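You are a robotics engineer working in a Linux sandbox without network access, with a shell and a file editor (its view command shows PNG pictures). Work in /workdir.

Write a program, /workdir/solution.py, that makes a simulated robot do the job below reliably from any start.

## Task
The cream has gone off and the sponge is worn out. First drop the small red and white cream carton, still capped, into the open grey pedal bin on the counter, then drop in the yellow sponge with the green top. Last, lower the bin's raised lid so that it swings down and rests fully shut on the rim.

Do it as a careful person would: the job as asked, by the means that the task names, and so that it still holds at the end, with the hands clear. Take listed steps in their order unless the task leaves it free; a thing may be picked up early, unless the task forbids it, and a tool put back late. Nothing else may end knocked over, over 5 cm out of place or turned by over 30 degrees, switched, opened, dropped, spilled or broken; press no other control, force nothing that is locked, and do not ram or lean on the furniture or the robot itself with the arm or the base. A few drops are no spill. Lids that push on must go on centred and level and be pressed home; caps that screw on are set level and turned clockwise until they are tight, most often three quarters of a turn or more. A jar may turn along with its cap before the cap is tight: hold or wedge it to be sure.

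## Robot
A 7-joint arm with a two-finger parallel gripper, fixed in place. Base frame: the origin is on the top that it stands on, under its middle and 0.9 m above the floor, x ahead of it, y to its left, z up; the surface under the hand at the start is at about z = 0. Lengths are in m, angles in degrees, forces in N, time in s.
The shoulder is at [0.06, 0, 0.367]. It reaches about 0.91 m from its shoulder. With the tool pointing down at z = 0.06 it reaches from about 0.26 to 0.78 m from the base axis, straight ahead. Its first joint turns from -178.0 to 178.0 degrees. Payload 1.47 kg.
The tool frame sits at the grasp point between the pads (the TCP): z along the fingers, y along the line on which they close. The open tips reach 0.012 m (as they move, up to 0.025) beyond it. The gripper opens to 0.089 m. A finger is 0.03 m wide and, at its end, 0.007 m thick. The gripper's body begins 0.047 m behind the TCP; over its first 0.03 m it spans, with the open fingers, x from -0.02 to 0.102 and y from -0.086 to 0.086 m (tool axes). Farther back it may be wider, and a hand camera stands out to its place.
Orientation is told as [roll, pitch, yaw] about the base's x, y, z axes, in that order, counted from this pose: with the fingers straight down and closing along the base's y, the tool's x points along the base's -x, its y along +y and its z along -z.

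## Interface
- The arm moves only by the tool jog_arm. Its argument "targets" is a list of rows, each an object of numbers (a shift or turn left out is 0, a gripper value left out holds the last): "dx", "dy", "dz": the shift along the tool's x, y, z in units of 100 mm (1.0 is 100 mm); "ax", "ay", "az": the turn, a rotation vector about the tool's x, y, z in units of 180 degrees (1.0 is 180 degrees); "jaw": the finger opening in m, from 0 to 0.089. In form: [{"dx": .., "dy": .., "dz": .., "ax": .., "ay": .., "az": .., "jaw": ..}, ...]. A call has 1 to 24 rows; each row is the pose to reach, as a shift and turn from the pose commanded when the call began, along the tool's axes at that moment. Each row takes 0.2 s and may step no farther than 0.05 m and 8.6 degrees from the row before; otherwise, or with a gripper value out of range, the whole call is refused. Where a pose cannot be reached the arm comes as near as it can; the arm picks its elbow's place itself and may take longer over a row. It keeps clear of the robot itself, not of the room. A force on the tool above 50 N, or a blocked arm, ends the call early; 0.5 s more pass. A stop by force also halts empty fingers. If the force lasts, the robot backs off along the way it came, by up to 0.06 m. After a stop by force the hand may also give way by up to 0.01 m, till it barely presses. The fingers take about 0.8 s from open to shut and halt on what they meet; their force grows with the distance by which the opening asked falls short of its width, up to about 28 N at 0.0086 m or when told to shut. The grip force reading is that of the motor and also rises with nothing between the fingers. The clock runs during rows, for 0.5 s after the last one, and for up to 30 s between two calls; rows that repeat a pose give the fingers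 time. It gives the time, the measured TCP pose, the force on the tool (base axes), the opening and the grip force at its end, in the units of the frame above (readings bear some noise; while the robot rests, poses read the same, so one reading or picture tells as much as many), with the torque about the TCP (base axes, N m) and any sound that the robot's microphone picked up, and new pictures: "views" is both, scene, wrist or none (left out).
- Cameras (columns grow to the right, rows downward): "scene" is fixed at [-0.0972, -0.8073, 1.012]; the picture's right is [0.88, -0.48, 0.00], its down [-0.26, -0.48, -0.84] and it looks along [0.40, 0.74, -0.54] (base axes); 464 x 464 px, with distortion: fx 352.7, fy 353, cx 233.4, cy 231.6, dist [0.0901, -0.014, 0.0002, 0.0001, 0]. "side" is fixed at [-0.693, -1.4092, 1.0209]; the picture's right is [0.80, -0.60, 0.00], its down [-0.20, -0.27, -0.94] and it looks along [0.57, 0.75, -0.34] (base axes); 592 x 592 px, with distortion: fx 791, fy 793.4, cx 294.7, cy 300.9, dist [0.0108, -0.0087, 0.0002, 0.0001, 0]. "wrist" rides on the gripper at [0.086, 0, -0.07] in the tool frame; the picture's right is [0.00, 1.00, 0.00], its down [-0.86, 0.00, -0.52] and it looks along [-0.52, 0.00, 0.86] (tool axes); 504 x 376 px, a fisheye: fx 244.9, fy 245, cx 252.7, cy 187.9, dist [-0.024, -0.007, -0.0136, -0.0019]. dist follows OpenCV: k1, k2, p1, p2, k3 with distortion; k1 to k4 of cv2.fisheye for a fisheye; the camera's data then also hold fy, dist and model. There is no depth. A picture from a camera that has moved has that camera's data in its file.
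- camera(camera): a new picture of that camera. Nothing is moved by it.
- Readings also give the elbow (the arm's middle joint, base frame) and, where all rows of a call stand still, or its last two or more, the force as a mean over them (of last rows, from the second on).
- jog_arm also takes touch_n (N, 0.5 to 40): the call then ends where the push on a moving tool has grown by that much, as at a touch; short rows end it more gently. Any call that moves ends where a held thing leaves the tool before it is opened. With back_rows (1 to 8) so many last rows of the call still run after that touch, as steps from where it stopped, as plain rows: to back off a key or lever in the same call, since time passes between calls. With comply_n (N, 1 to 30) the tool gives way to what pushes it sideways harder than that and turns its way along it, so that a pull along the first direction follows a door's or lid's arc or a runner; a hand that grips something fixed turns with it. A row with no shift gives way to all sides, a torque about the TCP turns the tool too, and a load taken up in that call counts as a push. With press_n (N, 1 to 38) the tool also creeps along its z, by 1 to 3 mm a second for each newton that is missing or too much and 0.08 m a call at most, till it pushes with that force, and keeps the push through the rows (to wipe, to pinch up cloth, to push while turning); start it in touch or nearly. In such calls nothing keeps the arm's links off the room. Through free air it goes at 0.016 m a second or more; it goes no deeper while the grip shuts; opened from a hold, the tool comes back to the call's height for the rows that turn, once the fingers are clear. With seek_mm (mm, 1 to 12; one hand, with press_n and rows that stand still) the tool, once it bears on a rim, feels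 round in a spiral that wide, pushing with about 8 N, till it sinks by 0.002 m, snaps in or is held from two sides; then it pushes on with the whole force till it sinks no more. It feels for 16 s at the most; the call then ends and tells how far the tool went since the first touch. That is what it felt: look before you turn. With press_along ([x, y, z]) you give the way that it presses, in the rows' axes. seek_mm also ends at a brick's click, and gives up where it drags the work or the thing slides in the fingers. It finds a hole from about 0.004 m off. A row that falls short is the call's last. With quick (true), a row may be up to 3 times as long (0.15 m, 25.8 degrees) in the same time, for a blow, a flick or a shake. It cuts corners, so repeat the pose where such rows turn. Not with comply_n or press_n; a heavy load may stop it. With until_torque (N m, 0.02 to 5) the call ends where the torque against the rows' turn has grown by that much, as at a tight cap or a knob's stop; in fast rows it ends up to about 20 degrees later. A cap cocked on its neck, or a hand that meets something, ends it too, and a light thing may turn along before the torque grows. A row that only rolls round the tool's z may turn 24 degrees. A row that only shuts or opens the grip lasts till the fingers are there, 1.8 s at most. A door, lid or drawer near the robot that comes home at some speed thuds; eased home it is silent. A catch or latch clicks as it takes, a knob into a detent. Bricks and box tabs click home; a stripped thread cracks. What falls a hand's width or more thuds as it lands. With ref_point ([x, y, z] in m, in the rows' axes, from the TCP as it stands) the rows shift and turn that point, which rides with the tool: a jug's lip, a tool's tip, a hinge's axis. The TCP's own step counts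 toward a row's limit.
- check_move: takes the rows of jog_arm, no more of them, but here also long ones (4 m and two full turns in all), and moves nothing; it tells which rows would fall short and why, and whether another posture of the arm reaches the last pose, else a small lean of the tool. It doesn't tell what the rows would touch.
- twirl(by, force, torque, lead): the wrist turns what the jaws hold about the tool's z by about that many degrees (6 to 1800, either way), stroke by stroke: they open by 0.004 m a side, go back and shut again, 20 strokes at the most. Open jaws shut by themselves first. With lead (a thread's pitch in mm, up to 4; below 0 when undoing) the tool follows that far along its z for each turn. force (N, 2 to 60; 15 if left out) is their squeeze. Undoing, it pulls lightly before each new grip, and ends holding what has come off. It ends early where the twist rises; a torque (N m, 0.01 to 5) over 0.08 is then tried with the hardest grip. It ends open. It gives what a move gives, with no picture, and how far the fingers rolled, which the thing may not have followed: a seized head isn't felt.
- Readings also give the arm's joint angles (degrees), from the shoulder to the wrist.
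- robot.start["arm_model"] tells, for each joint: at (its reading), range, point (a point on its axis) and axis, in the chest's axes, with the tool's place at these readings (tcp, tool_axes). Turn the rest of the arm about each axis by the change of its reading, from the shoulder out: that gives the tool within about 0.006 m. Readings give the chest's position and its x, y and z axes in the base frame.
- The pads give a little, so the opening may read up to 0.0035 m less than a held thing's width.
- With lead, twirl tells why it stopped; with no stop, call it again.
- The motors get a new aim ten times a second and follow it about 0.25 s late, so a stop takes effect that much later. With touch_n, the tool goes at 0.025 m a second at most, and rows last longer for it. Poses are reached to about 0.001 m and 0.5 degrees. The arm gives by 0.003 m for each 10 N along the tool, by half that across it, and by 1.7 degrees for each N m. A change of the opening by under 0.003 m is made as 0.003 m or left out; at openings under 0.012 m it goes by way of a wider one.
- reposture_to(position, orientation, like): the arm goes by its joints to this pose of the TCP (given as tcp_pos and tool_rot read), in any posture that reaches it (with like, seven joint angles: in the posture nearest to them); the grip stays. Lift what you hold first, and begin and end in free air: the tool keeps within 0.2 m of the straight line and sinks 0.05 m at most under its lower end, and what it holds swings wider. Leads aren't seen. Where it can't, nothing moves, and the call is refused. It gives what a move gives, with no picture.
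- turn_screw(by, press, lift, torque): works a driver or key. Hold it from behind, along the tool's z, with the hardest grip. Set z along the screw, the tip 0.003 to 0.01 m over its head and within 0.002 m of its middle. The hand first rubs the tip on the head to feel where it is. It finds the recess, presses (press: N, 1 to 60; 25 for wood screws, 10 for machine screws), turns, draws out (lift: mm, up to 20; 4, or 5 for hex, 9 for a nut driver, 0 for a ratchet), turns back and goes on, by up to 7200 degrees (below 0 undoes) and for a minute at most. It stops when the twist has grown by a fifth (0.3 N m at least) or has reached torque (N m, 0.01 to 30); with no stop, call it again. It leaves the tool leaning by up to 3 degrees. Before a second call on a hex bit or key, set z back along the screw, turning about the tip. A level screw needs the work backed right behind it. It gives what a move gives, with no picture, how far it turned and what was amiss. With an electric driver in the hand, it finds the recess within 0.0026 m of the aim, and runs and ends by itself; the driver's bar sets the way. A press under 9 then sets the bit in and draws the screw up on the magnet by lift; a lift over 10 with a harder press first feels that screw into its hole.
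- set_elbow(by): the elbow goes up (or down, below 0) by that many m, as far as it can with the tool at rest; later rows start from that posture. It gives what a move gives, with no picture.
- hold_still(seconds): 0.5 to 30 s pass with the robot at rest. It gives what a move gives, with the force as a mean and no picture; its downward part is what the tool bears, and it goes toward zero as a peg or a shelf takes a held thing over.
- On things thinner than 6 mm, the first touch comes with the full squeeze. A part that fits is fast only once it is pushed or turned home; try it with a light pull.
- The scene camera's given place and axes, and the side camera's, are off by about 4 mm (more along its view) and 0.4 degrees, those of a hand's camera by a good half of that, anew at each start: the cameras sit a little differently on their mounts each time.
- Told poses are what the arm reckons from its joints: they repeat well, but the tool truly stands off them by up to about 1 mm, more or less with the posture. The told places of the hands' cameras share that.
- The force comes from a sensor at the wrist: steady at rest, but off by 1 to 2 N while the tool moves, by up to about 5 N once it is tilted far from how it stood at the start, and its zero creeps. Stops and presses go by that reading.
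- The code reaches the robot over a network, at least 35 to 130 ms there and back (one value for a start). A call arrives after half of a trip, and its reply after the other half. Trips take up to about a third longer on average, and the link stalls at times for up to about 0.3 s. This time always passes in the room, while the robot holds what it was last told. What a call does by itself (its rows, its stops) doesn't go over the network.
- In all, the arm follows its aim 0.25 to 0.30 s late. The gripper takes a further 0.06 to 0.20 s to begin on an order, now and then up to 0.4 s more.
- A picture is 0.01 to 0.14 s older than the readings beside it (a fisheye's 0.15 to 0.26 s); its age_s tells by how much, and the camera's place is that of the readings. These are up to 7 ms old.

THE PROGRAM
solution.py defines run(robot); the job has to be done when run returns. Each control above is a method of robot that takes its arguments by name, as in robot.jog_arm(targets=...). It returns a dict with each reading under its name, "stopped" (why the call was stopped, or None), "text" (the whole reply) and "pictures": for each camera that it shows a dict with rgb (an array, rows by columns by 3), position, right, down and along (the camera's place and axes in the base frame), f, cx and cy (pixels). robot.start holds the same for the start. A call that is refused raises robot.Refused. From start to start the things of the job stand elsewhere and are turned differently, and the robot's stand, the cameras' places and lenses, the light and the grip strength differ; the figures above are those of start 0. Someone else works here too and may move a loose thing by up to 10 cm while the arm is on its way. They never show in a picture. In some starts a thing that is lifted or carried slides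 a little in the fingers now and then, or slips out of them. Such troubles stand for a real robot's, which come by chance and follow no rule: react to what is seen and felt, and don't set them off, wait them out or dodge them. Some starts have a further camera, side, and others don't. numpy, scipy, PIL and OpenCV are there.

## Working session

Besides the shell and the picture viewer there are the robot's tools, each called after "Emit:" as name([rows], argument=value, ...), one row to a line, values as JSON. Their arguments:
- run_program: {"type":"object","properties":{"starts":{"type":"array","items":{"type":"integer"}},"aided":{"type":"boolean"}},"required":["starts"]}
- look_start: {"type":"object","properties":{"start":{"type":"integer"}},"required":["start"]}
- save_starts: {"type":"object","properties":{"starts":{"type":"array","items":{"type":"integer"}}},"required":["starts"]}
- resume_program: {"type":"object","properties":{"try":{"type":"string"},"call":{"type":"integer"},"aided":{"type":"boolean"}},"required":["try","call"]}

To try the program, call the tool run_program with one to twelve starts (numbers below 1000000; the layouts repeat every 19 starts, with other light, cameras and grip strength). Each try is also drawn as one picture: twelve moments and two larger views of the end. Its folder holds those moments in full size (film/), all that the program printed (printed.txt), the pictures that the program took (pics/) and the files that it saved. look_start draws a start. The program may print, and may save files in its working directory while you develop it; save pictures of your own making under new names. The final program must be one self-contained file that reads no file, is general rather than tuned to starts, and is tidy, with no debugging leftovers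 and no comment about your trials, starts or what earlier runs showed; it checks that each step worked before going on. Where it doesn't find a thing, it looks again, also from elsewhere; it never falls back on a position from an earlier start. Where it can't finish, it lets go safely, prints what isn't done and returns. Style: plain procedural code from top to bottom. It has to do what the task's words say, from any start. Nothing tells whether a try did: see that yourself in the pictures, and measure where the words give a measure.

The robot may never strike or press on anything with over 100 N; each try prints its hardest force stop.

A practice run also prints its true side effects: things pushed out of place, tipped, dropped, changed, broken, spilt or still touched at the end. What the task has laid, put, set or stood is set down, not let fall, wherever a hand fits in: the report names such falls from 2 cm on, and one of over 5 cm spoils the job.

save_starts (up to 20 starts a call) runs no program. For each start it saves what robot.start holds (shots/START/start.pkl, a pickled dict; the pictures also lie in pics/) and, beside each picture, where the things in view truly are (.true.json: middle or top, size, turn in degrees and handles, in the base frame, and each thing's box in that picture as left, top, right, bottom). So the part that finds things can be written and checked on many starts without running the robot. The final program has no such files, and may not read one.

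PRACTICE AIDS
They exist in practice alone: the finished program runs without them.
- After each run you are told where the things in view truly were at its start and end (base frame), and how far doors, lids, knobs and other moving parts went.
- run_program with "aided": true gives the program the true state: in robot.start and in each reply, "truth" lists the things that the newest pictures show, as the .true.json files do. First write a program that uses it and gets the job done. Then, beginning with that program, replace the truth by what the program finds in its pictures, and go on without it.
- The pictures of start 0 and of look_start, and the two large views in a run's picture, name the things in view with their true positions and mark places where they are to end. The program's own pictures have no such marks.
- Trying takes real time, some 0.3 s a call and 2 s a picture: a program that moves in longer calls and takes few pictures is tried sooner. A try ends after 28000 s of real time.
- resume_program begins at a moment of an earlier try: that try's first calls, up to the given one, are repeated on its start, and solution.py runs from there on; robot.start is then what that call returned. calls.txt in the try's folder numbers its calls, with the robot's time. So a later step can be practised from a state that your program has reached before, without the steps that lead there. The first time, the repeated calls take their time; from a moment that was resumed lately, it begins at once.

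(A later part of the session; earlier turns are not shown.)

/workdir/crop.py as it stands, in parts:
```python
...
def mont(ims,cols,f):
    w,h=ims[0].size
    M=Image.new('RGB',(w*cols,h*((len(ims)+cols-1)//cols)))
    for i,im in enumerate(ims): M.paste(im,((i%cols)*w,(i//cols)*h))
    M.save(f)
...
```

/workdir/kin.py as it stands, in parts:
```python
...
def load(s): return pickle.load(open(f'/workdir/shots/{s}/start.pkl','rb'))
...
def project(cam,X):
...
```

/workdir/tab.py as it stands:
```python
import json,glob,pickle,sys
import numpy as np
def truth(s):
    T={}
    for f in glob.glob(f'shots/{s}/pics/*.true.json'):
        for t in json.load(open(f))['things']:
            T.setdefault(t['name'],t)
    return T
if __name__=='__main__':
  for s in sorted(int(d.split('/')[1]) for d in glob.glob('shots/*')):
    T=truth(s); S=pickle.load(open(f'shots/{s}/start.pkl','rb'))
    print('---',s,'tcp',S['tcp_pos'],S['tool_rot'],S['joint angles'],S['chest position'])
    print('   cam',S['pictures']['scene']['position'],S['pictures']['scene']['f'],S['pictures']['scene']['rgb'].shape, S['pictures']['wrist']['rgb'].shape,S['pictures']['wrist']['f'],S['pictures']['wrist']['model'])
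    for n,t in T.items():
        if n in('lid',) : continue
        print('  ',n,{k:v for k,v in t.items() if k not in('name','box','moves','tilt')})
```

```bash
cd /workdir; mkdir -p src; cat > src/a_head.py <<'E'
"""Drop the cream carton, then the sponge, into the pedal bin and shut its lid.

The bin, its lid, the counter's corner and the two things are found by fitting their shapes to the pictures.
Every move is checked beforehand against a model of the arm and of what stands round it.
Lengths are in m, angles in radians, places in the base frame unless a comment says otherwise.
"""
import cv2
import numpy as np
from scipy.spatial.transform import Rotation

UP = np.array([0.0, 0.0, 1.0])
TOOL_DOWN = np.diag([-1.0, 1.0, -1.0])
OPEN = 0.089
RANDOM = np.random.default_rng(0)

BIN_RADIUS = 0.125
BIN_HEIGHT = 0.345
HINGE_HEIGHT = 0.349
TAB_REACH = 0.262                     # from the hinge to the middle of the lid's tab
LID_OPEN = np.radians(94)
SIZE = {"carton": np.array([0.057, 0.057, 0.117]), "sponge": np.array([0.089, 0.060, 0.032])}

# The arm as balls: link (7 is the tool), middle in the link's frame, radius.
ARM_BALLS = np.array([
    [0, 0, 0, 0, .052], [0, 0, .07, 0, .055],
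    [1, 0, .075, .055, .055], [1, 0, .07, .11, .055], [1, 0, .01, .11, .055], [1, 0, 0, .18, .048],
    [2, 0, 0, -.06, .048], [2, .0525, .025, 0, .05], [2, .0525, -.02, 0, .05],
    [3, 0, -.06, 0, .05], [3, -.04, -.065, .045, .048], [3, -.0775, -.055, .085, .052],
    [3, -.0775, 0, .085, .052], [3, -.0775, 0, .14, .048],
    [4, 0, 0, -.16, .048], [4, 0, -.025, -.12, .04], [4, 0, -.055, -.08, .036], [4, 0, -.06, -.04, .036],
    [4, 0, -.05, 0, .042], [4, 0, .015, 0, .045],
    [5, -.04, 0, 0, .048], [5, -.076, 0, -.005, .048], [5, -.076, 0, .045, .043], [5, -.076, 0, .09, .043],
    [7, 0, -.016, -.12, .038], [7, 0, .016, -.12, .038], [7, 0, -.028, -.075, .031], [7, 0, .028, -.075, .031],
    [7, -.047, 0, -.11, .031], [7, .088, 0, -.082, .025], [7, .058, 0, -.108, .018]])

# What the robot stands on and its camera mast: middle and half sizes.
STAND_BOXES = [([0, .04, .085], [.145, .17, .018]), ([0, .04, .035], [.10, .10, .035]),
               ([-.106, .17, .48], [.03, .03, .40]), ([-.06, .17, .84], [.065, .06, .06])]

# The kitchen's furniture, from the counter's front corner at the side wall (x inward, y along the counter):
# middle, half sizes, turn.
KITCHEN_BOXES = [([.3, -1, .5], [3, 1, 3], 0), ([1.88, 1, .5], [1, 3, 3], 0),      # side wall, back wall
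                 ([.76, .50, .23], [.07, .175, .232], .19),                        # spice rack
                 ([.645, .56, .04], [.06, .06, .045], 0),                          # basket
                 ([.755, .142, .012], [.12, .09, .015], 0),                        # scale
                 ([.55, .02, .12], [.05, .025, .06], 0),                           # socket and plug
                 ([.62, 1.24, .10], [.28, .50, .10], 0),                           # slow cooker
                 ([.60, 1.50, .16], [.30, .50, .16], 0),                           # crockery
                 ([.83, 1.30, .22], [.07, .60, .22], 0)]                           # window sill

ARM = {}        # the arm's geometry, from robot.start
NOW = {}        # the newest readings
WORLD = {}      # what the pictures have shown: bin, room, carton, sponge


E
cat > src/b_kin.py <<'E'
# ---------------------------------------------------------------- geometry of the arm

def turn(vector):
    return Rotation.from_rotvec(vector).as_matrix()


def unit(v):
    return v / (np.linalg.norm(v, axis=-1, keepdims=True) + 1e-12)


def level(angle):
    """Level unit vectors at these bearings."""
    return np.stack([np.cos(angle), np.sin(angle), np.zeros_like(angle)], -1)


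def yawed(angle):
    return turn(np.asarray(angle)[..., None] * UP)


def load_arm(start):
    """Turn the given arm model back to where all joints read zero."""
    model, chest = start["arm_model"], np.array(start["chest position"])
    points = np.vstack([model["point"], model["tcp"]]) + chest
    axes, tool = unit(np.array(model["axis"])), np.array(model["tool_axes"]).T
    for j in range(7):
        back = turn(-np.radians(model["at"][j]) * axes[j])
        points[j + 1:] = (points[j + 1:] - points[j]) @ back.T + points[j]
        axes[j + 1:] = axes[j + 1:] @ back.T
        tool = back @ tool
    skew = np.cross(np.eye(3), axes[:, None])
    ARM.update(points=points, axes=axes, skew=skew, skew2=skew @ skew, tool=Rotation.from_matrix(tool).as_matrix(),
               limits=np.radians(np.array(model["range"]) + [7, -7]))


def link_frames(q):
    """Axes and origins of the seven links and the tool, for each row of joint angles."""
    q = np.atleast_2d(q)
    axes, origins = np.empty((len(q), 8, 3, 3)), np.empty((len(q), 8, 3))
    rot, origins[:, 0] = np.eye(3), ARM["points"][0]
    for j in range(7):
        angle = q[:, j, None, None]
        rot = rot @ (np.eye(3) + np.sin(angle) * ARM["skew"][j] + (1 - np.cos(angle)) * ARM["skew2"][j])
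        axes[:, j] = rot
        origins[:, j + 1] = origins[:, j] + rot @ (ARM["points"][j + 1] - ARM["points"][j])
    axes[:, 7] = rot @ ARM["tool"]
    return axes, origins


def tool_pose(q):
    axes, origins = link_frames(q)
    return origins[0, 7], axes[0, 7]


def solve(pos, rot, q, rounds=30):
    """Joint angles near the rows of q that reach the tool poses, and which of them do."""
    q = np.array(np.atleast_2d(q))
    for _ in range(rounds):
        axes, origins = link_frames(q)
        twist = Rotation.from_matrix(rot @ axes[:, 7].transpose(0, 2, 1)).as_rotvec()
        error = np.hstack([pos - origins[:, 7], 0.3 * twist])
        if np.abs(error).max() < 1e-4:
            break
        spin = np.einsum("njab,jb->nja", axes[:, :7], ARM["axes"])
        jac = np.concatenate([np.cross(spin, origins[:, 7:] - origins[:, :7]), 0.3 * spin], 2)
        step = (jac @ np.linalg.solve(jac.transpose(0, 2, 1) @ jac + 2e-4 * np.eye(6), error[..., None]))[..., 0]
        q += step * np.minimum(1, 0.5 / (np.abs(step).max(1, keepdims=True) + 1e-9))
        q = np.clip(q, ARM["limits"][:, 0], ARM["limits"][:, 1])
    return q, np.linalg.norm(error, axis=1) < 1e-3


def robot_balls(q, jaw, load=None):
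    """Middles, radii and links of the balls that make up the arm (links 0-7), its fingers (8) and its load (9)."""
    fingers = [[8, x, side * (jaw / 2 + y), z - (OPEN - jaw) * k, r] for side in (-1, 1) for x, y, z, r, k in
               ((0, .022, -.058, .021, -.05), (0, .012, -.032, .016, -.13), (-.008, .005, -.012, .008, -.13),
                (.008, .005, -.012, .008, -.13), (-.009, .004, .006, .006, -.13), (.009, .004, .006, .006, -.13))]
    balls = np.vstack([ARM_BALLS, fingers] + ([] if load is None else [np.c_[np.full(len(load), 9), load]]))
    link = balls[:, 0].astype(int)
    axes, origins = link_frames(q)
    frame = np.minimum(link, 7)
    return origins[:, frame] + np.einsum("nkab,kb->nka", axes[:, frame], balls[:, 1:4]), balls[:, 4], link


def load_balls(name, middle, axes):
    """Balls (x, y, z, radius) round a thing whose middle and axes are given in the tool frame."""
    if name == "carton":
        local = np.array([[0, 0, z, .040] for z in (-.038, 0, .040)])
    else:
        local = np.array([[x, y, 0, .023] for x in (-.028, 0, .028) for y in (-.014, .014)])
    return np.c_[middle + local[:, :3] @ axes.T, local[:, 3]]


# ---------------------------------------------------------------- what is in the way

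def lid_frame(bin_pose):
    """The hinge's middle, and the lid's axes: toward the tab, along the hinge, out of its top."""
    x, y, bearing, angle = np.moveaxis(np.asarray(bin_pose, float), -1, 0)
    back = level(bearing)
    hinge = np.stack([x, y, np.full_like(x, HINGE_HEIGHT)], -1) + BIN_RADIUS * back
    cos, sin = np.cos(angle)[..., None], np.sin(angle)[..., None]
    along, top = sin * UP - cos * back, cos * UP + sin * back
    return hinge, np.stack([along, np.cross(top, along), top], -1)


def box_distance(points, middle, axes, half):
    out = np.abs((points - middle) @ axes) - half
    outside = np.maximum(out, 0)
    return np.sqrt(np.einsum("...i,...i", outside, outside)) + np.minimum(
        np.maximum(np.maximum(out[..., 0], out[..., 1]), out[..., 2]), 0)


def section_distance(a, b):
    """Distance from a rectangular section, given how far outside its two sides a point lies."""
    return np.hypot(np.maximum(a, 0), np.maximum(b, 0)) + np.minimum(np.maximum(a, b), 0)


def lid_distance(points, bin_pose):
    hinge, axes = lid_frame(bin_pose)
    local = (points - hinge) @ axes
    radial = np.hypot(local[..., 0] - BIN_RADIUS, local[..., 1])
    dome = 0.012 + 0.020 * np.clip(1 - (radial / BIN_RADIUS) ** 2, 0, 1)
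    disc = section_distance(radial - BIN_RADIUS - 0.003, np.maximum(local[..., 2] - dome, -0.004 - local[..., 2]))
    return np.minimum(disc, box_distance(local, [TAB_REACH - 0.004, 0, 0.002], np.eye(3), [0.015, 0.04, 0.004]))


def to_room(points):
    x, y, bearing = WORLD["room"]
    return (points - [x, y, 0]) @ yawed(bearing)


def room_distance(points, ignore):
    """Distance of the points from all that stands on the counter, and from the walls."""
    found = [np.full(points.shape[:-1], 1.0)]
    if "room" in WORLD:
        local = to_room(points)
        found += [box_distance(local, middle, yawed(angle), half) for middle, half, angle in KITCHEN_BOXES]
    if "bin" in WORLD:
        x, y, bearing, _ = WORLD["bin"]
        radial = np.hypot(points[..., 0] - x, points[..., 1] - y)
        found.append(section_distance(np.abs(radial - BIN_RADIUS + 0.004) - 0.005, points[..., 2] - BIN_HEIGHT))
        found.append(box_distance(points, [x, y, 0.015] - 0.145 * level(bearing), yawed(bearing), [.03, .045, .02]))
        if "lid" not in ignore:
            found.append(lid_distance(points, WORLD["bin"]))
    for name in SIZE:
        if name in WORLD and name not in ignore:
            found.append(box_distance(points, *WORLD[name], SIZE[name] / 2 + [0, 0, 0.016 * (name == "carton")]))
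    return np.min(found, 0)


def clearance(q, jaw, load=None, ignore=()):
    """For each posture, the room to spare once each part has its safety margin; below zero is unsafe."""
    middles, radii, link = robot_balls(q, jaw, load)
    margin = np.select([link < 5, link < 8], [0.022, 0.012], 0.004)
    spare = room_distance(middles, ignore) - radii - margin
    counter = np.where(link < 8, middles[..., 2] - radii - 0.012, 1.0)
    stand = [box_distance(middles, middle, np.eye(3), half) for middle, half in STAND_BOXES]
    column = np.hypot(np.hypot(middles[..., 0] - ARM["points"][0, 0], middles[..., 1]),
                      np.maximum(middles[..., 2] - 0.33, 0)) - 0.05
    stand = np.minimum(np.min(stand, 0), np.where(link > 2, column, 1.0)) - radii - np.where(link < 8, 0.02, 0.008)
    spare = np.minimum(np.minimum(spare, counter), np.where(link > 1, stand, 1.0)).min(1)
    first, second = np.nonzero(((link[:, None] < 2) & (link > 3)) | ((link[:, None] < 4) & (link > 4)))
    apart = middles[:, first] - middles[:, second]
    own = np.sqrt(np.einsum("nki,nki->nk", apart, apart)) - radii[first] - radii[second] - 0.02
    first, second = np.nonzero((link[:, None] == 4) & (link > 6))
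    apart = middles[:, first] - middles[:, second]
    wrist = np.sqrt(np.einsum("nki,nki->nk", apart, apart)) - radii[first] - radii[second] - 0.008
    return np.minimum(spare, np.minimum(own.min(1), 3 * wrist.min(1)))


E
cat > t.py <<'E'
exec(open('src/a_head.py').read()+open('src/b_kin.py').read())
from kin import load, project; import pickle,time
load_arm(load(1))
for q,e in (([153,-81,-21,133,-33,176,-175],'ref'),([76,-22,-15,64,-61,154,-132],4.6),([61,54,-139,116,89,139,38],2),([88,65,-144,91,23,128,13],17),([92,76,-166,103,38,132,64],'ref'),([116,32,-142,75,36,128,69],3.5),([77,42,-161,111,96,140,6],'ref'),([109,27,-162,93,69,145,-50],4),([87,73,-167,125,69,139,-97],1.8),([77,41,-145,106,60,152,-175],1.3),([69,70,-148,110,51,130,-110],3),([34,83,-166,98,101,178,-77],39),([30,69,-150,80,67,171,-150],41),([49,70,-153,132,128,148,-3],240),([-63,-20,41,97,-99,-83,6],4),([-121,-73,4,88,-123,-91,131],192),(load(4)['joint angles'],'s4'),(load(0)['joint angles'],'s0')):
    print(q,e,clearance(np.radians(q),OPEN).round(3))
t=time.time(); WORLD.update(room=(0,0,0),bin=(.5,0,0,1.6)); clearance(np.zeros((2000,7)),OPEN); print(time.time()-t)
from PIL import Image, ImageDraw
from crop import mont
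out=pickle.load(open('poses.pkl','rb')); ims=[]
L=[(out[i][0],out[i][1][k]) for i,k in ((3,0),(8,1))]+[(np.radians(load(s)['joint angles']),load(s)['pictures'][c]) for s,c in((12,'side'),(9,'scene'),(8,'side'),(6,'side'))]
for q,c in L:
    k=620/c['rgb'].shape[0]
    im=Image.fromarray((255*(c['rgb']/255.)**.7).astype('uint8')).resize((620,620)); d=ImageDraw.Draw(im)
    m,r,l=robot_balls(q,OPEN); uv,_=project(c,m[0])
    for u,p,rr in zip((uv+.5)*k,m[0],r):
        a=rr*c['f']/((p-c['position'])@c['along'])*k; d.ellipse([u[0]-a,u[1]-a,u[0]+a,u[1]+a],outline=(255,0,0))
    for mid,h in STAND_BOXES:
        P=np.array([[a,b,e] for a in(-1,1) for b in(-1,1) for e in(-1,1)])*h+mid; uv,ok=project(c,P)
        for i in range(8):
            for b in(1,2,4):
                if not i&b and ok.all(): d.line([tuple(uv[i]*k),tuple(uv[i|b]*k)],fill=(0,255,0))
    ims.append(im)
mont(ims,3,'pics/c.png')
E
timeout 100 python3 t.py
```

```text
[153, -81, -21, 133, -33, 176, -175] ref [-0.215]
[76, -22, -15, 64, -61, 154, -132] 4.6 [0.023]
[61, 54, -139, 116, 89, 139, 38] 2 [0.076]
[88, 65, -144, 91, 23, 128, 13] 17 [0.061]
[92, 76, -166, 103, 38, 132, 64] ref [0.033]
[116, 32, -142, 75, 36, 128, 69] 3.5 [-0.033]
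[77, 42, -161, 111, 96, 140, 6] ref [0.022]
[109, 27, -162, 93, 69, 145, -50] 4 [0.021]
[87, 73, -167, 125, 69, 139, -97] 1.8 [0.051]
[77, 41, -145, 106, 60, 152, -175] 1.3 [-0.038]
[69, 70, -148, 110, 51, 130, -110] 3 [0.091]
[34, 83, -166, 98, 101, 178, -77] 39 [-0.121]
[30, 69, -150, 80, 67, 171, -150] 41 [-0.09]
[49, 70, -153, 132, 128, 148, -3] 240 [0.042]
[-63, -20, 41, 97, -99, -83, 6] 4 [0.011]
[-121, -73, 4, 88, -123, -91, 131] 192 [0.011]
[8.6, -58.5, 5.8, 181.0, 5.3, 78.2, -9.3] s4 [-0.014]
[101.6, -53.0, -32.6, 96.7, -32.4, 126.7, -120.1] s0 [0.107]
0.3000950813293457
```

View /workdir/pics/c.png

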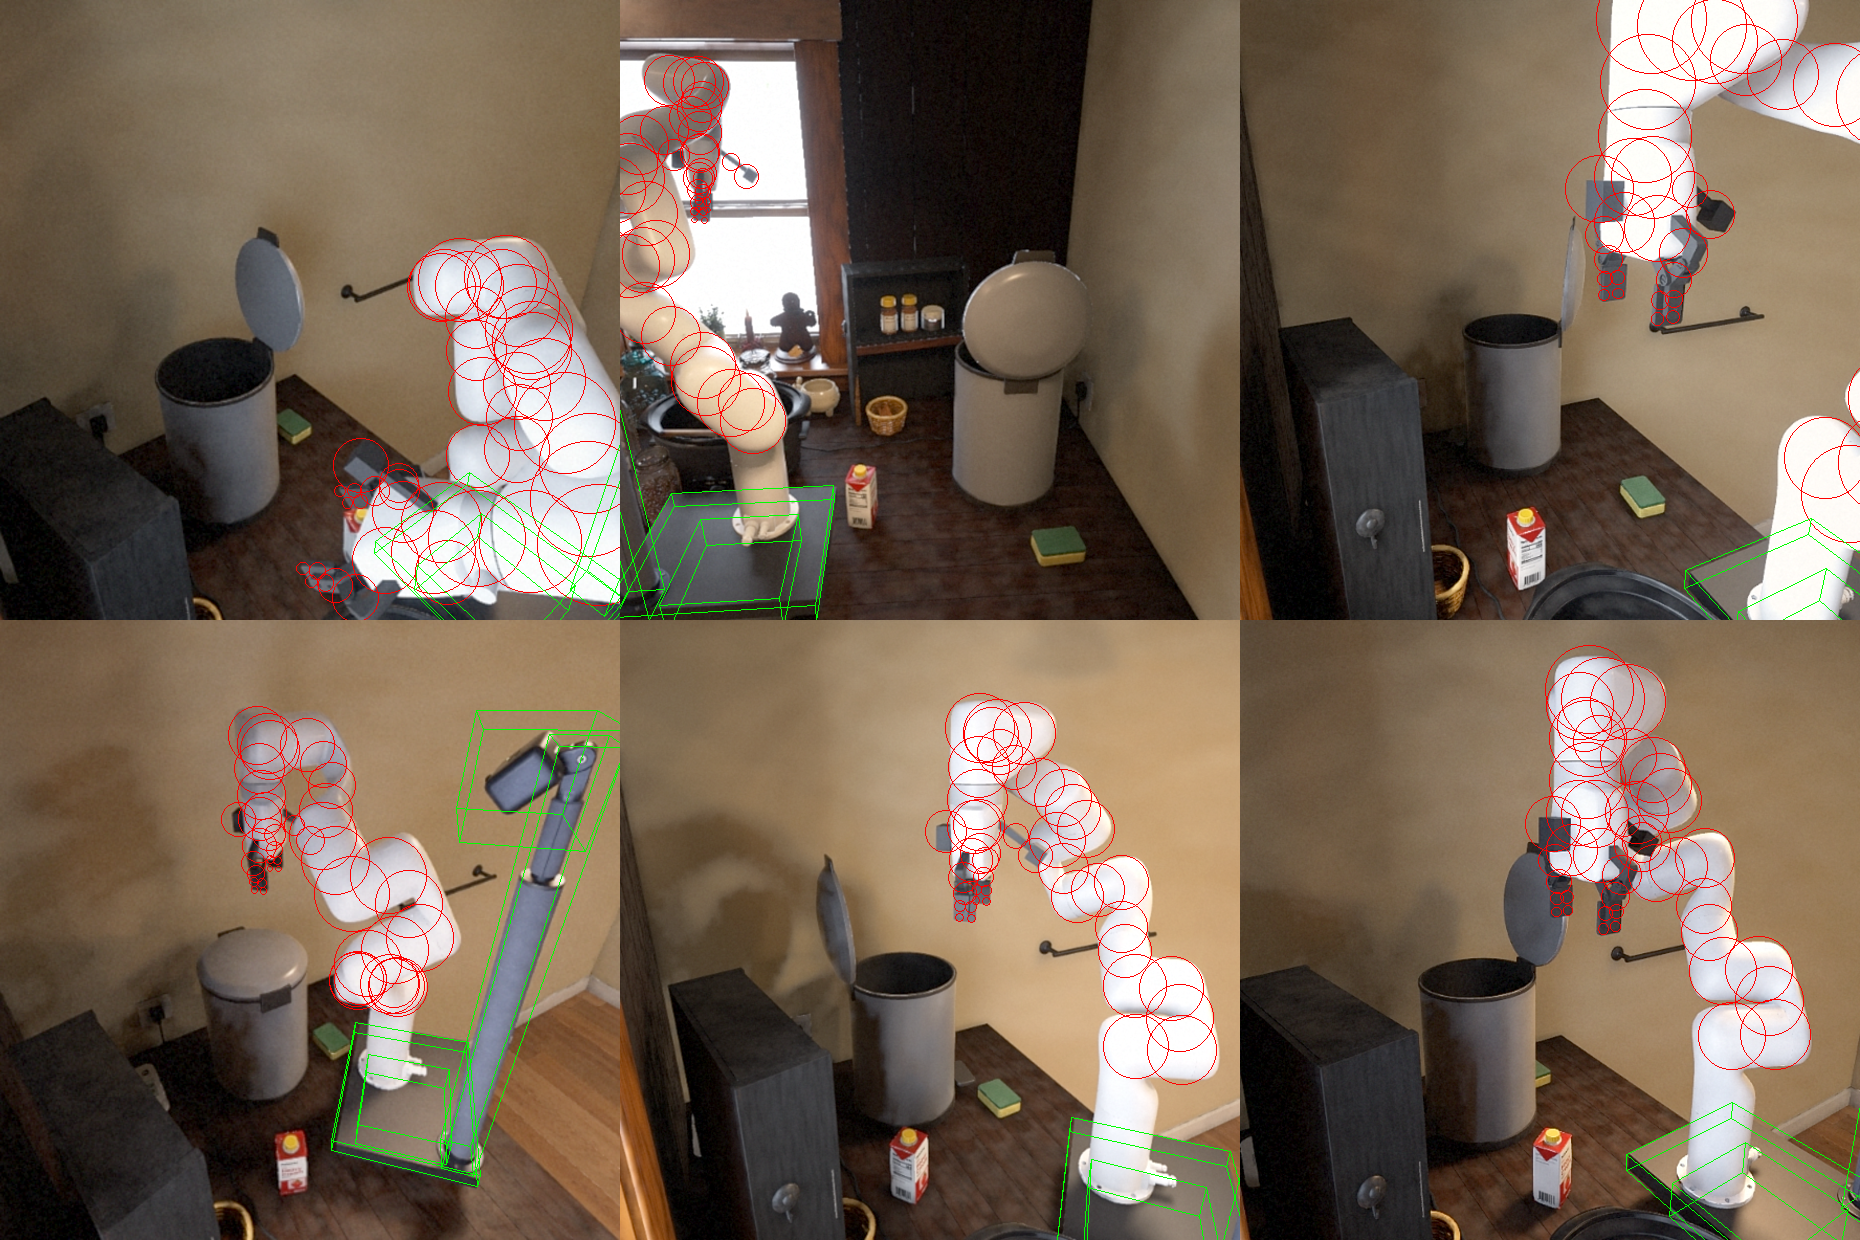

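```bash
cd /workdir; sed -i 's/\[7, -.047, 0, -.11, .031\]/[7, -.044, 0, -.10, .031]/' src/a_head.py; cat > src/c_see.py <<'E'
# ---------------------------------------------------------------- pictures

def project(view, points):
    """Pixel places of the points, and which of them lie in the picture."""
    local = (points - view["position"]).astype(np.float32) @ view["axes"]
    x, y, z = local[..., 0], local[..., 1], local[..., 2]
    k = view["dist"]
    if view["fisheye"]:
        radius = np.hypot(x, y) + 1e-9
        angle = np.arctan2(radius, z)
        inside, a2 = angle < 1.04, angle * angle
        scale = angle * (1 + a2 * (k[0] + a2 * (k[1] + a2 * (k[2] + a2 * k[3])))) / radius
    else:
        depth = np.maximum(z, 1e-3)
        r2 = np.minimum((x * x + y * y) / (depth * depth), 3.0)
        inside, scale = r2 < 3.0, (1 + r2 * (k[0] + r2 * (k[1] + r2 * k[4]))) / depth
    u, v = view["f"] * x * scale + view["cx"], view["fy"] * y * scale + view["cy"]
    rows, columns = view["rgb"].shape[:2]
    return np.stack([u, v], -1), inside & (u > 2) & (v > 2) & (u < columns - 3) & (v < rows - 3)


def pixel_rays(view, pixels):
    matrix = np.array([[view["f"], 0, view["cx"]], [0, view["fy"], view["cy"]], [0, 0, 1.0]])
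    undistort = cv2.fisheye.undistortPoints if view["fisheye"] else cv2.undistortPoints
    flat = undistort(np.array(pixels, float).reshape(-1, 1, 2), matrix, np.array(view["dist"])).reshape(-1, 2)
    return unit(np.c_[flat, np.ones(len(flat))]) @ view["axes"].T


def sample(image, pixels, how=cv2.INTER_LINEAR):
    flat = pixels.reshape(-1, 2).astype(np.float32)
    padded = np.vstack([flat, np.zeros((-len(flat) % 1024, 2), np.float32)]).reshape(-1, 1024, 2)
    values = cv2.remap(image, padded, None, how, borderMode=cv2.BORDER_REPLICATE)
    return values.reshape(-1, *image.shape[2:])[:len(flat)].reshape(pixels.shape[:-1] + image.shape[2:])


def make_view(picture, q, jaw, load=None):
    """A picture with its camera's data, and for each pixel how far off the robot itself blocks the sight."""
    view = {key: float(picture[key]) for key in ("f", "cx", "cy")}
    view.update(rgb=np.asarray(picture["rgb"])[..., :3], position=np.array(picture["position"], float),
                fy=float(picture.get("fy", picture["f"])), fisheye=picture.get("model") == "fisheye",
                dist=[float(k) for k in picture.get("dist", [0] * 5)], edges={},
                axes=np.array([picture["right"], picture["down"], picture["along"]], np.float32).T)
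    rows, columns = view["rgb"].shape[:2]
    rays = pixel_rays(view, np.mgrid[1.5:columns:4, 1.5:rows:4].T)
    middles, radii, _ = robot_balls(q, jaw, load)
    posts = [[x, y, z, r] for x, y, r, top in ((.06, 0, .052, .37), (-.106, .17, .032, .86))
             for z in np.arange(0.12, top, 0.035)] + [[-.06, .17, .84, .06]]
    balls = np.vstack([np.c_[middles[0], radii], posts])
    offset = balls[:, :3] - view["position"]
    distance = np.linalg.norm(offset, axis=1)
    along = rays @ offset.T
    hit = (along > 0) & (distance ** 2 - along ** 2 < (balls[:, 3] + 0.002) ** 2) & (distance > balls[:, 3] + 0.015)
    blocked = np.where(hit, along, 9.0).min(1).reshape(len(np.arange(1.5, rows, 4)), -1).astype(np.float32)
    view["blocked"] = cv2.resize(blocked, (columns, rows), interpolation=cv2.INTER_NEAREST)
    view["log"] = np.log(cv2.GaussianBlur(view["rgb"].astype(np.float32), (0, 0), 0.7) + 10)
    return view


def in_sight(view, points):
    """Pixel places of the points, and which of them are in the picture and not behind the robot."""
    pixels, inside = project(view, points)
    offset = points - view["position"]
    free = sample(view["blocked"], pixels, cv2.INTER_NEAREST) ** 2 > np.einsum("...i,...i", offset, offset)
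    return pixels, inside & free


def behind_lid(eye, points, bin_pose):
    hinge, axes = lid_frame(bin_pose)
    start = np.einsum("...i,...ij->...j", eye - hinge, axes)[..., None, :]
    end = (points - hinge[..., None, :]) @ axes
    share = start[..., 2] / (start[..., 2] - end[..., 2] + 1e-9)
    crossing = start + share[..., None] * (end - start)
    return (share > 0) & (share < 0.99) & (np.hypot(crossing[..., 0] - BIN_RADIUS, crossing[..., 1]) < BIN_RADIUS)


def behind_body(eye, points, middle):
    """Which points the bin's body hides from the eye."""
    start, way = eye[:2] - np.asarray(middle)[..., None, :2], points - eye
    a = way[..., 0] ** 2 + way[..., 1] ** 2 + 1e-9
    b = (start * way[..., :2]).sum(-1) / a
    square = b * b - ((start * start).sum(-1) - (BIN_RADIUS - 0.004) ** 2) / a
    enter, leave = -b - np.sqrt(np.abs(square)), np.minimum(-b + np.sqrt(np.abs(square)), 1)
    return (square > 0) & (enter < 1) & (leave > 0) & (eye[2] + leave * way[..., 2] < BIN_HEIGHT - 0.01)


def edge_field(view, blur):
    """For each pixel the way its edge runs (as a doubled angle), scaled to about 1 at any clear edge."""
    if blur not in view["edges"]:
        dx, dy = (cv2.Sobel(view["log"], cv2.CV_32F, *order) / 8 for order in ((1, 0), (0, 1)))
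        xx, yy, xy = (dx * dx).mean(2), (dy * dy).mean(2), (dx * dy).mean(2)
        power = cv2.GaussianBlur(xx + yy, (0, 0), 1.5)
        floor = 3 * np.median(power[view["rgb"].max(2) > 8]) + 0.015 ** 2
        field = np.dstack([xx - yy, 2 * xy]) / (0.3 * (xx + yy) + 0.7 * power + floor)[..., None]
        view["edges"][blur] = cv2.GaussianBlur(field, (0, 0), blur) * np.float32(np.hypot(1, blur / 1.5))
    return view["edges"][blur]


def edge_match(view, points, tangents, shown, blur):
    """How well the picture's edges run along the outline at each point (0 where unseen), and which are seen."""
    pixels, seen = in_sight(view, points)
    way = project(view, points + 0.004 * tangents)[0] - pixels
    dx, dy = way[..., 0], way[..., 1]
    field = sample(edge_field(view, blur), pixels)
    agreement = (field[..., 0] * (dy * dy - dx * dx) - 2 * field[..., 1] * dx * dy) / (dx * dx + dy * dy + 1e-6)
    strength = np.hypot(field[..., 0], field[..., 1])
    seen &= shown
    return np.where(seen, np.clip(3 * agreement - 2 * strength, -0.15, 1.3), 0), seen


def body_outline(eye, poses, count):
    """Points and tangents on the rim, the foot and the two flanks of a bin at each pose."""
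    middle = np.c_[poses[:, :2], np.zeros(len(poses))][:, None]
    toward = eye - middle
    facing = np.arctan2(toward[..., 1], toward[..., 0])
    spread = np.arccos(np.minimum(BIN_RADIUS / np.hypot(toward[..., 0], toward[..., 1]), 1))
    round_about = facing + np.linspace(-np.pi, np.pi, 2 * count, endpoint=False)
    front = facing + spread * np.linspace(-1, 1, count // 2)
    flanks = facing + spread * np.repeat([-1, 1], count // 2)
    flank_heights = np.tile(np.linspace(0.04, 0.31, count // 2), 2)
    angles = np.hstack([round_about, front, front, flanks])
    radii = np.repeat([RIM_RADIUS, BODY_RADIUS], [2 * count, 2 * count])
    heights = np.r_[np.full(2 * count, RIM_HEIGHT), np.repeat([BAND_HEIGHT, FOOT_HEIGHT], count // 2), flank_heights]
    points = middle + radii[:, None] * level(angles) + heights[:, None] * UP
    tangents = level(angles + np.pi / 2)
    tangents[:, 3 * count:] = UP
    return points, tangents, (np.arange(4 * count) < 2 * count) | (spread > 0.3)


def lid_outline(poses, count):
    """Points and tangents round the lid and along its tab."""
    angles = np.linspace(-2.75, 2.75, 2 * count)
    local = np.vstack([[BIN_RADIUS, 0, LID_EDGE] + LID_RADIUS * level(angles),
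                       [[TAB_END, y, 0.002] for y in np.linspace(-0.025, 0.025, count // 4)]])
    ways = np.vstack([level(angles + np.pi / 2), np.tile([0, 1, 0], (count // 4, 1))])
    hinge, axes = lid_frame(poses)
    return hinge[:, None] + local @ axes.transpose(0, 2, 1), ways @ axes.transpose(0, 2, 1)


def bin_match(views, poses, blur, count=24, with_lid=True):
    """How well bins at these poses (x, y, hinge's bearing, lid's angle) fit the pictures, and how much is seen."""
    total, amount = np.zeros(len(poses)), np.zeros(len(poses))
    for view in views:
        eye = view["position"]
        points, tangents, shown = body_outline(eye, poses, count)
        outlines = [(points, tangents, shown)]
        if with_lid:
            lid_points, lid_tangents = lid_outline(poses, count)
            raised = (poses[:, 3:] > 0.1) | (np.arange(lid_points.shape[1]) >= 2 * count)
            outlines = [(points, tangents, shown & (~behind_lid(eye, points, poses) | (poses[:, 3:] < 0.1))),
                        (lid_points, lid_tangents, raised & ~behind_body(eye, lid_points, poses))]
        for outline in outlines:
            match, seen = edge_match(view, *outline, blur)
            total += view.get("weight", 1) * (match.sum(1) - 0.15 * seen.sum(1)) / count
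            amount += view.get("weight", 1) * seen.sum(1) / count
    return total, amount


def climb(score, best, spread, rounds=6, count=150):
    """Improve a guess by trying random neighbours in a shrinking range."""
    best, spread = np.array(best, float), np.array(spread, float)
    for _ in range(rounds):
        trials = np.vstack([best, best + spread * RANDOM.normal(size=(count, len(best)))])
        scores = score(trials)
        best, top = trials[scores.argmax()], scores.max()
        spread = spread * 0.6
    return best, top


def peaks(places, scores, apart, count):
    """The best few places that lie apart from each other."""
    found, scores = [], scores.copy()
    for _ in range(count):
        found.append(places[scores.argmax()])
        scores[np.linalg.norm(places[:, :2] - found[-1][:2], axis=1) < apart] = -np.inf
    return found


def fit_bin(views, near=None):
    """The bin's pose and the share of its outline that the pictures bear out."""
    if near is None:
        grid = np.mgrid[-0.5:0.95:0.012, -0.95:0.95:0.012].reshape(2, -1).T
        grid = grid[np.abs(np.hypot(*grid.T) - 0.6) < 0.35]
    else:
        grid = np.mgrid[-0.12:0.121:0.006, -0.12:0.121:0.006].reshape(2, -1).T + near[:2]
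    scores = np.concatenate([bin_match(views, part, 2.5, 12, False)[0] for part in np.array_split(grid, 8)])
    bearings = np.radians(np.arange(0, 360, 3))
    lids = np.vstack([np.c_[bearings, np.full(len(bearings), angle)] for angle in (LID_OPEN, 0)])
    results = []
    for place in peaks(grid, scores, 0.05, 4 if near is None else 2):
        place, _ = climb(lambda p: bin_match(views, p, 1.5, 16, False)[0], place, [.008, .008], 3, 40)
        poses = np.c_[np.tile(place, (len(lids), 1)), lids]
        scores = bin_match(views, poses, 2.5, 16)[0]
        for part in np.split(np.arange(len(lids)), 2):
            start = poses[part[scores[part].argmax()]]
            results.append(climb(lambda p: bin_match(views, p, 1.5)[0], start, [.005, .005, .05, 0], 4, 60))
    pose = max(results, key=lambda result: result[1])[0]
    pose, score = climb(lambda p: bin_match(views, p, 0.8, 40)[0], pose, [.003, .003, .02, 0], 5, 80)
    return pose, score / max(bin_match(views, pose[None], 0.8, 40)[1][0], 3.0) + 0.15


def fit_room(views, bin_pose):
    """The counter's front corner at the side wall (x, y, bearing inward): past both edges it gets lighter."""
    cell, reach = 0.005, 1.4
    grid = np.mgrid[-reach:reach:cell, -reach:reach:cell].T.astype(np.float32)
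    points = np.dstack([grid, np.zeros(grid.shape[:2], np.float32)])
    field = np.zeros(grid.shape, np.float32)
    for view in views:
        pixels, seen = in_sight(view, points)
        seen &= ~behind_body(view["position"], points, bin_pose) & ~behind_lid(view["position"], points, bin_pose)
        seen &= (np.abs(grid - [0, 0.04]) > [0.17, 0.2]).any(2)
        light = cv2.GaussianBlur(sample(view["log"][..., 1].copy(), pixels), (0, 0), 1.2)
        slope = np.dstack([cv2.Sobel(light, cv2.CV_32F, *order) / 8 for order in ((1, 0), (0, 1))])
        slope /= np.sqrt((slope ** 2).sum(2, keepdims=True) + 0.12 ** 2)
        field += slope * cv2.erode(seen.astype(np.uint8), np.ones((7, 7)))[..., None]

    def score(rooms):
        inward, along = level(rooms[:, 2:])[..., :2], level(rooms[:, 2:] + np.pi / 2)[..., :2]
        total = 0
        for way, out, length in ((inward, -along, 0.8), (along, -inward, 0.7)):
            line = rooms[:, None, :2] + way * np.linspace(0.02, length, 30)[:, None]
            total = total + length * (sample(field, (line + reach) / cell) * out).sum(2).mean(1)
        return total

    bearing, wall, front = np.mgrid[0:2 * np.pi:np.radians(2), 0.115:0.42:0.012, 0.05:0.35:0.012].reshape(3, -1)
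    inward, along = level(bearing)[:, :2], level(bearing + np.pi / 2)[:, :2]
    rooms = np.c_[(along @ bin_pose[:2] - wall)[:, None] * along - front[:, None] * inward, bearing]
    rooms = rooms[(inward @ bin_pose[:2] + front > 0.1) & (wall - along @ bin_pose[:2] > 0.25)]
    scores = np.concatenate([score(part) for part in np.array_split(rooms, 8)])
    return climb(score, rooms[scores.argmax()], [.008, .008, .015], 5)


E
cat > src/a2.py <<'E'
RIM_RADIUS, BODY_RADIUS, RIM_HEIGHT, BAND_HEIGHT, FOOT_HEIGHT = .124,.122,.343,.332,.016
LID_EDGE, LID_RADIUS, TAB_END = .003,.126,.272
E
cat > dev.py <<'E'
import glob,time,pickle,sys
exec(''.join(open(f).read() for f in sorted(glob.glob('/workdir/src/[a-y]_*.py')+glob.glob('/workdir/src/a2.py'))))
from kin import load
from tab import truth
np.set_printoptions(precision=3,suppress=True,linewidth=200)
cv2.setNumThreads(1)
def true_bin(T):
    b=np.array(T['pedal bin']['centre']); return np.array([b[0],b[1],np.radians(T['pedal bin']['yaw']+90),np.radians(T['pedal bin lid']['now'])])
def start_views(s,names=('scene','side','wrist')):
    S=load(s); load_arm(S); q=np.radians(S['joint angles'])
    return [make_view(p,q,OPEN) for n,p in S['pictures'].items() if n in names]
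def wrap(a): return (a+np.pi)%(2*np.pi)-np.pi
STARTS=sorted((int(d.split('/')[-1]) for d in glob.glob('/workdir/shots/*')),key=lambda s:(s%19,s))
E
cat > t.py <<'E'
from dev import *
names=('scene','wrist') if sys.argv[1]=='0' else ('scene','side','wrist')
for s in STARTS:
    t=time.time(); V=start_views(s,names); tb=true_bin(truth(s)); p,sc=fit_bin(V); t1=time.time(); r,rs=fit_room(V,p)
    print(s%19,s,'err',((p-tb)[:2]*1000).round(),np.degrees(wrap(p-tb)[2:]).round(),'sc %.2f'%sc,'room',np.degrees(r[2]).round(),((-r[:2])@yawed(r[2])[:2,:2]),'%.2f'%rs,'binv %.3f'%((tb[:2]-r[:2])@level(r[2]+np.pi/2)[:2]),'t %.1f %.1f'%(t1-t,time.time()-t1),flush=True)
E
export OMP_NUM_THREADS=1 OPENBLAS_NUM_THREADS=1; (timeout 400 python3 t.py 0 > o0.txt 2>&1 & timeout 400 python3 t.py 1 > o1.txt 2>&1; wait); cat o0.txt; echo; cut -c1-100 o1.txt | awk 'NR%2==1'
```

```text
0 0 err [-2.  4.] [2. 0.] sc 0.62 room 47.0 [0.157 0.698] 1.15 binv 0.253 t 2.2 0.7
0 19 err [ 7. -9.] [1. 0.] sc 0.55 room 46.0 [0.147 0.713] 1.31 binv 0.271 t 1.7 0.5
1 1 err [-11.   2.] [1. 0.] sc 0.74 room -0.0 [0.149 0.799] 0.60 binv 0.278 t 1.7 0.5
1 20 err [-3.  3.] [ 71. -94.] sc 0.67 room -1.0 [0.129 0.782] 0.75 binv 0.264 t 1.9 0.6
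2 2 err [-5. -2.] [-1.  0.] sc 0.71 room 91.0 [0.145 0.696] 1.62 binv 0.215 t 2.2 0.7
2 21 err [-4. -2.] [1. 0.] sc 0.58 room 90.0 [0.136 0.7  ] 1.53 binv 0.222 t 2.0 0.6
3 3 err [-5. -7.] [1. 0.] sc 0.66 room 1.0 [0.156 0.808] 0.90 binv 0.217 t 1.9 0.5
3 22 err [-3. -8.] [2. 0.] sc 0.66 room 1.0 [0.147 0.813] 1.16 binv 0.222 t 2.0 0.6
4 4 err [-4.  3.] [2. 0.] sc 0.57 room 91.0 [0.142 0.795] 0.90 binv 0.132 t 1.9 0.5
4 23 err [-3.  9.] [-0.  0.] sc 0.71 room 91.0 [0.139 0.798] 0.73 binv 0.133 t 1.7 0.5
4 42 err [6. 1.] [0. 0.] sc 0.83 room 90.0 [0.138 0.801] 0.75 binv 0.142 t 1.9 0.6
5 5 err [-3. -5.] [0. 0.] sc 0.73 room 134.0 [0.136 0.842] 1.33 binv 0.136 t 2.0 0.6
5 24 err [-1. -2.] [1. 0.] sc 0.76 room 135.0 [0.141 0.845] 1.37 binv 0.137 t 2.0 0.6
6 6 err [-7. -7.] [3. 0.] sc 0.73 room 0.0 [0.146 0.749] 0.61 binv 0.247 t 2.0 0.6
6 25 err [ -5. -11.] [1. 0.] sc 0.62 room -1.0 [0.139 0.744] 0.75 binv 0.247 t 1.9 0.6
7 7 err [-5.  4.] [0. 0.] sc 0.81 room 134.0 [0.149 0.795] 1.26 binv 0.221 t 1.9 0.6
7 26 err [-2. -8.] [-1.  0.] sc 0.81 room 135.0 [0.132 0.791] 1.36 binv 0.213 t 2.0 0.5
8 8 err [0. 8.] [0. 0.] sc 0.62 room 45.0 [0.138 0.747] 1.43 binv 0.227 t 2.2 0.6
8 27 err [-9.  5.] [-1.  0.] sc 0.68 room 45.0 [0.145 0.742] 1.17 binv 0.222 t 2.2 0.6
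9 9 err [-6. -7.] [0. 0.] sc 0.64 room 45.0 [0.146 0.504] 0.71 binv 0.226 t 1.8 0.6
9 28 err [-2.  1.] [1. 0.] sc 0.69 room 45.0 [0.142 0.5  ] 0.76 binv 0.220 t 1.7 0.6
9 47 err [ 1. -2.] [0. 0.] sc 0.59 room 45.0 [0.131 0.497] 0.79 binv 0.220 t 1.9 0.5
10 10 err [2. 4.] [0. 0.] sc 0.70 room 0.0 [0.145 0.795] 0.83 binv 0.185 t 1.5 0.6
10 29 err [4. 4.] [0. 0.] sc 0.71 room 0.0 [0.145 0.792] 1.05 binv 0.182 t 1.9 0.4
11 11 err [-6.  1.] [-1.  0.] sc 0.72 room 135.0 [0.138 0.844] 1.41 binv 0.122 t 1.7 0.5
11 30 err [11.  8.] [-1.  0.] sc 0.67 room 135.0 [0.137 0.859] 1.20 binv 0.139 t 1.7 0.6
12 12 err [-2. -4.] [-2.  0.] sc 0.59 room 0.0 [0.143 0.903] 1.10 binv 0.185 t 2.0 0.5
12 31 err [-2.  1.] [-2.  0.] sc 0.70 room 1.0 [0.148 0.902] 1.12 binv 0.182 t 1.9 0.5
13 13 err [-3.  6.] [1. 0.] sc 0.78 room 0.0 [0.146 0.795] 0.79 binv 0.266 t 1.9 0.5
13 32 err [-2. -1.] [1. 0.] sc 0.81 room 1.0 [0.156 0.804] 0.77 binv 0.272 t 1.6 0.6
14 14 err [-5.  8.] [0. 0.] sc 0.51 room -1.0 [0.133 0.737] 0.63 binv 0.204 t 1.9 0.6
14 33 err [-4.  3.] [1. 0.] sc 0.59 room 1.0 [0.165 0.752] 0.58 binv 0.211 t 1.8 0.5
15 15 err [ -3. -10.] [0. 0.] sc 0.75 room 1.0 [0.153 0.868] 0.75 binv 0.187 t 1.9 0.6
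15 34 err [5. 7.] [-0.  0.] sc 0.74 room -0.0 [0.145 0.845] 1.00 binv 0.167 t 1.8 0.5
16 16 err [-5. -5.] [-0.  0.] sc 0.67 room 0.0 [0.161 0.851] 0.86 binv 0.209 t 1.8 0.5
16 35 err [-2.  3.] [2. 0.] sc 0.69 room 1.0 [0.152 0.852] 0.98 binv 0.208 t 1.8 0.5
17 17 err [-0. -1.] [1. 0.] sc 0.92 room 135.0 [0.148 0.746] 1.80 binv 0.265 t 1.6 0.6
17 36 err [-11.  -0.] [1. 0.] sc 0.81 room 136.0 [0.145 0.744] 1.63 binv 0.260 t 2.1 0.5
18 18 err [-4.  9.] [-0.  0.] sc 0.74 room 0.0 [0.149 0.795] 0.68 binv 0.139 t 2.1 0.7
18 37 err [10.  5.] [1. 0.] sc 0.75 room 2.0 [0.079 0.816] 0.61 binv 0.155 t 2.2 0.6

0 0 err [0. 5.] [3. 0.] sc 0.64 room 44.0 [0.173 0.693] 1.83 binv 0.255 t 3.0 0.6
1 1 err [-8. -3.] [-1.  0.] sc 0.62 room -1.0 [0.146 0.801] 1.24 binv 0.283 t 3.1 0.7
2 2 err [ 3. -2.] [-1.  0.] sc 0.63 room 90.0 [0.141 0.696] 2.12 binv 0.217 t 3.0 0.6
3 3 err [2. 0.] [-1.  0.] sc 0.63 room -0.0 [0.134 0.8  ] 1.29 binv 0.212 t 2.9 0.7
4 4 err [6. 1.] [-0.  0.] sc 0.63 room 90.0 [0.14 0.8 ] 1.10 binv 0.139 t 2.8 0.6
4 42 err [4. 2.] [-0.  0.] sc 0.72 room 91.0 [0.149 0.813] 1.19 binv 0.149 t 3.3 0.7
5 24 err [3. 6.] [-1.  0.] sc 0.68 room 135.0 [0.14  0.846] 1.78 binv 0.138 t 3.1 0.8
6 25 err [ -5. -11.] [1. 0.] sc 0.62 room -1.0 [0.139 0.744] 0.75 binv 0.247 t 1.8 0.5
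7 26 err [-1. -7.] [-1.  0.] sc 0.56 room 134.0 [0.175 0.797] 2.00 binv 0.220 t 2.8 0.6
8 27 err [-4.  0.] [1. 0.] sc 0.58 room 45.0 [0.145 0.744] 1.68 binv 0.224 t 2.7 0.5
9 28 err [-2.  2.] [-0.  0.] sc 0.56 room 45.0 [0.142 0.499] 0.99 binv 0.219 t 3.0 0.6
10 10 err [3. 1.] [-0.  0.] sc 0.62 room 0.0 [0.186 0.799] 1.37 binv 0.188 t 3.0 0.6
11 11 err [-6. -0.] [-0.  0.] sc 0.72 room 135.0 [0.138 0.844] 1.95 binv 0.122 t 2.7 0.6
12 12 err [-3. -4.] [-2.  0.] sc 0.63 room -0.0 [0.139 0.9  ] 1.81 binv 0.183 t 3.2 0.7
13 13 err [-4.  4.] [1. 0.] sc 0.66 room -0.0 [0.155 0.795] 1.46 binv 0.266 t 2.7 0.6
14 14 err [-2. -5.] [1. 0.] sc 0.48 room 0.0 [0.137 0.748] 1.10 binv 0.211 t 2.9 0.7
15 15 err [-3. -9.] [-5.  0.] sc 0.58 room 359.0 [0.147 0.855] 1.18 binv 0.179 t 2.3 0.7
16 16 err [-4. -8.] [0. 0.] sc 0.75 room -1.0 [0.134 0.851] 1.32 binv 0.212 t 3.2 0.7
17 17 err [ 1. -3.] [1. 0.] sc 0.80 room 135.0 [0.148 0.747] 2.04 binv 0.265 t 3.1 0.7
18 18 err [0. 5.] [1. 0.] sc 0.58 room -0.0 [0.141 0.795] 1.18 binv 0.140 t 2.9 0.6
```

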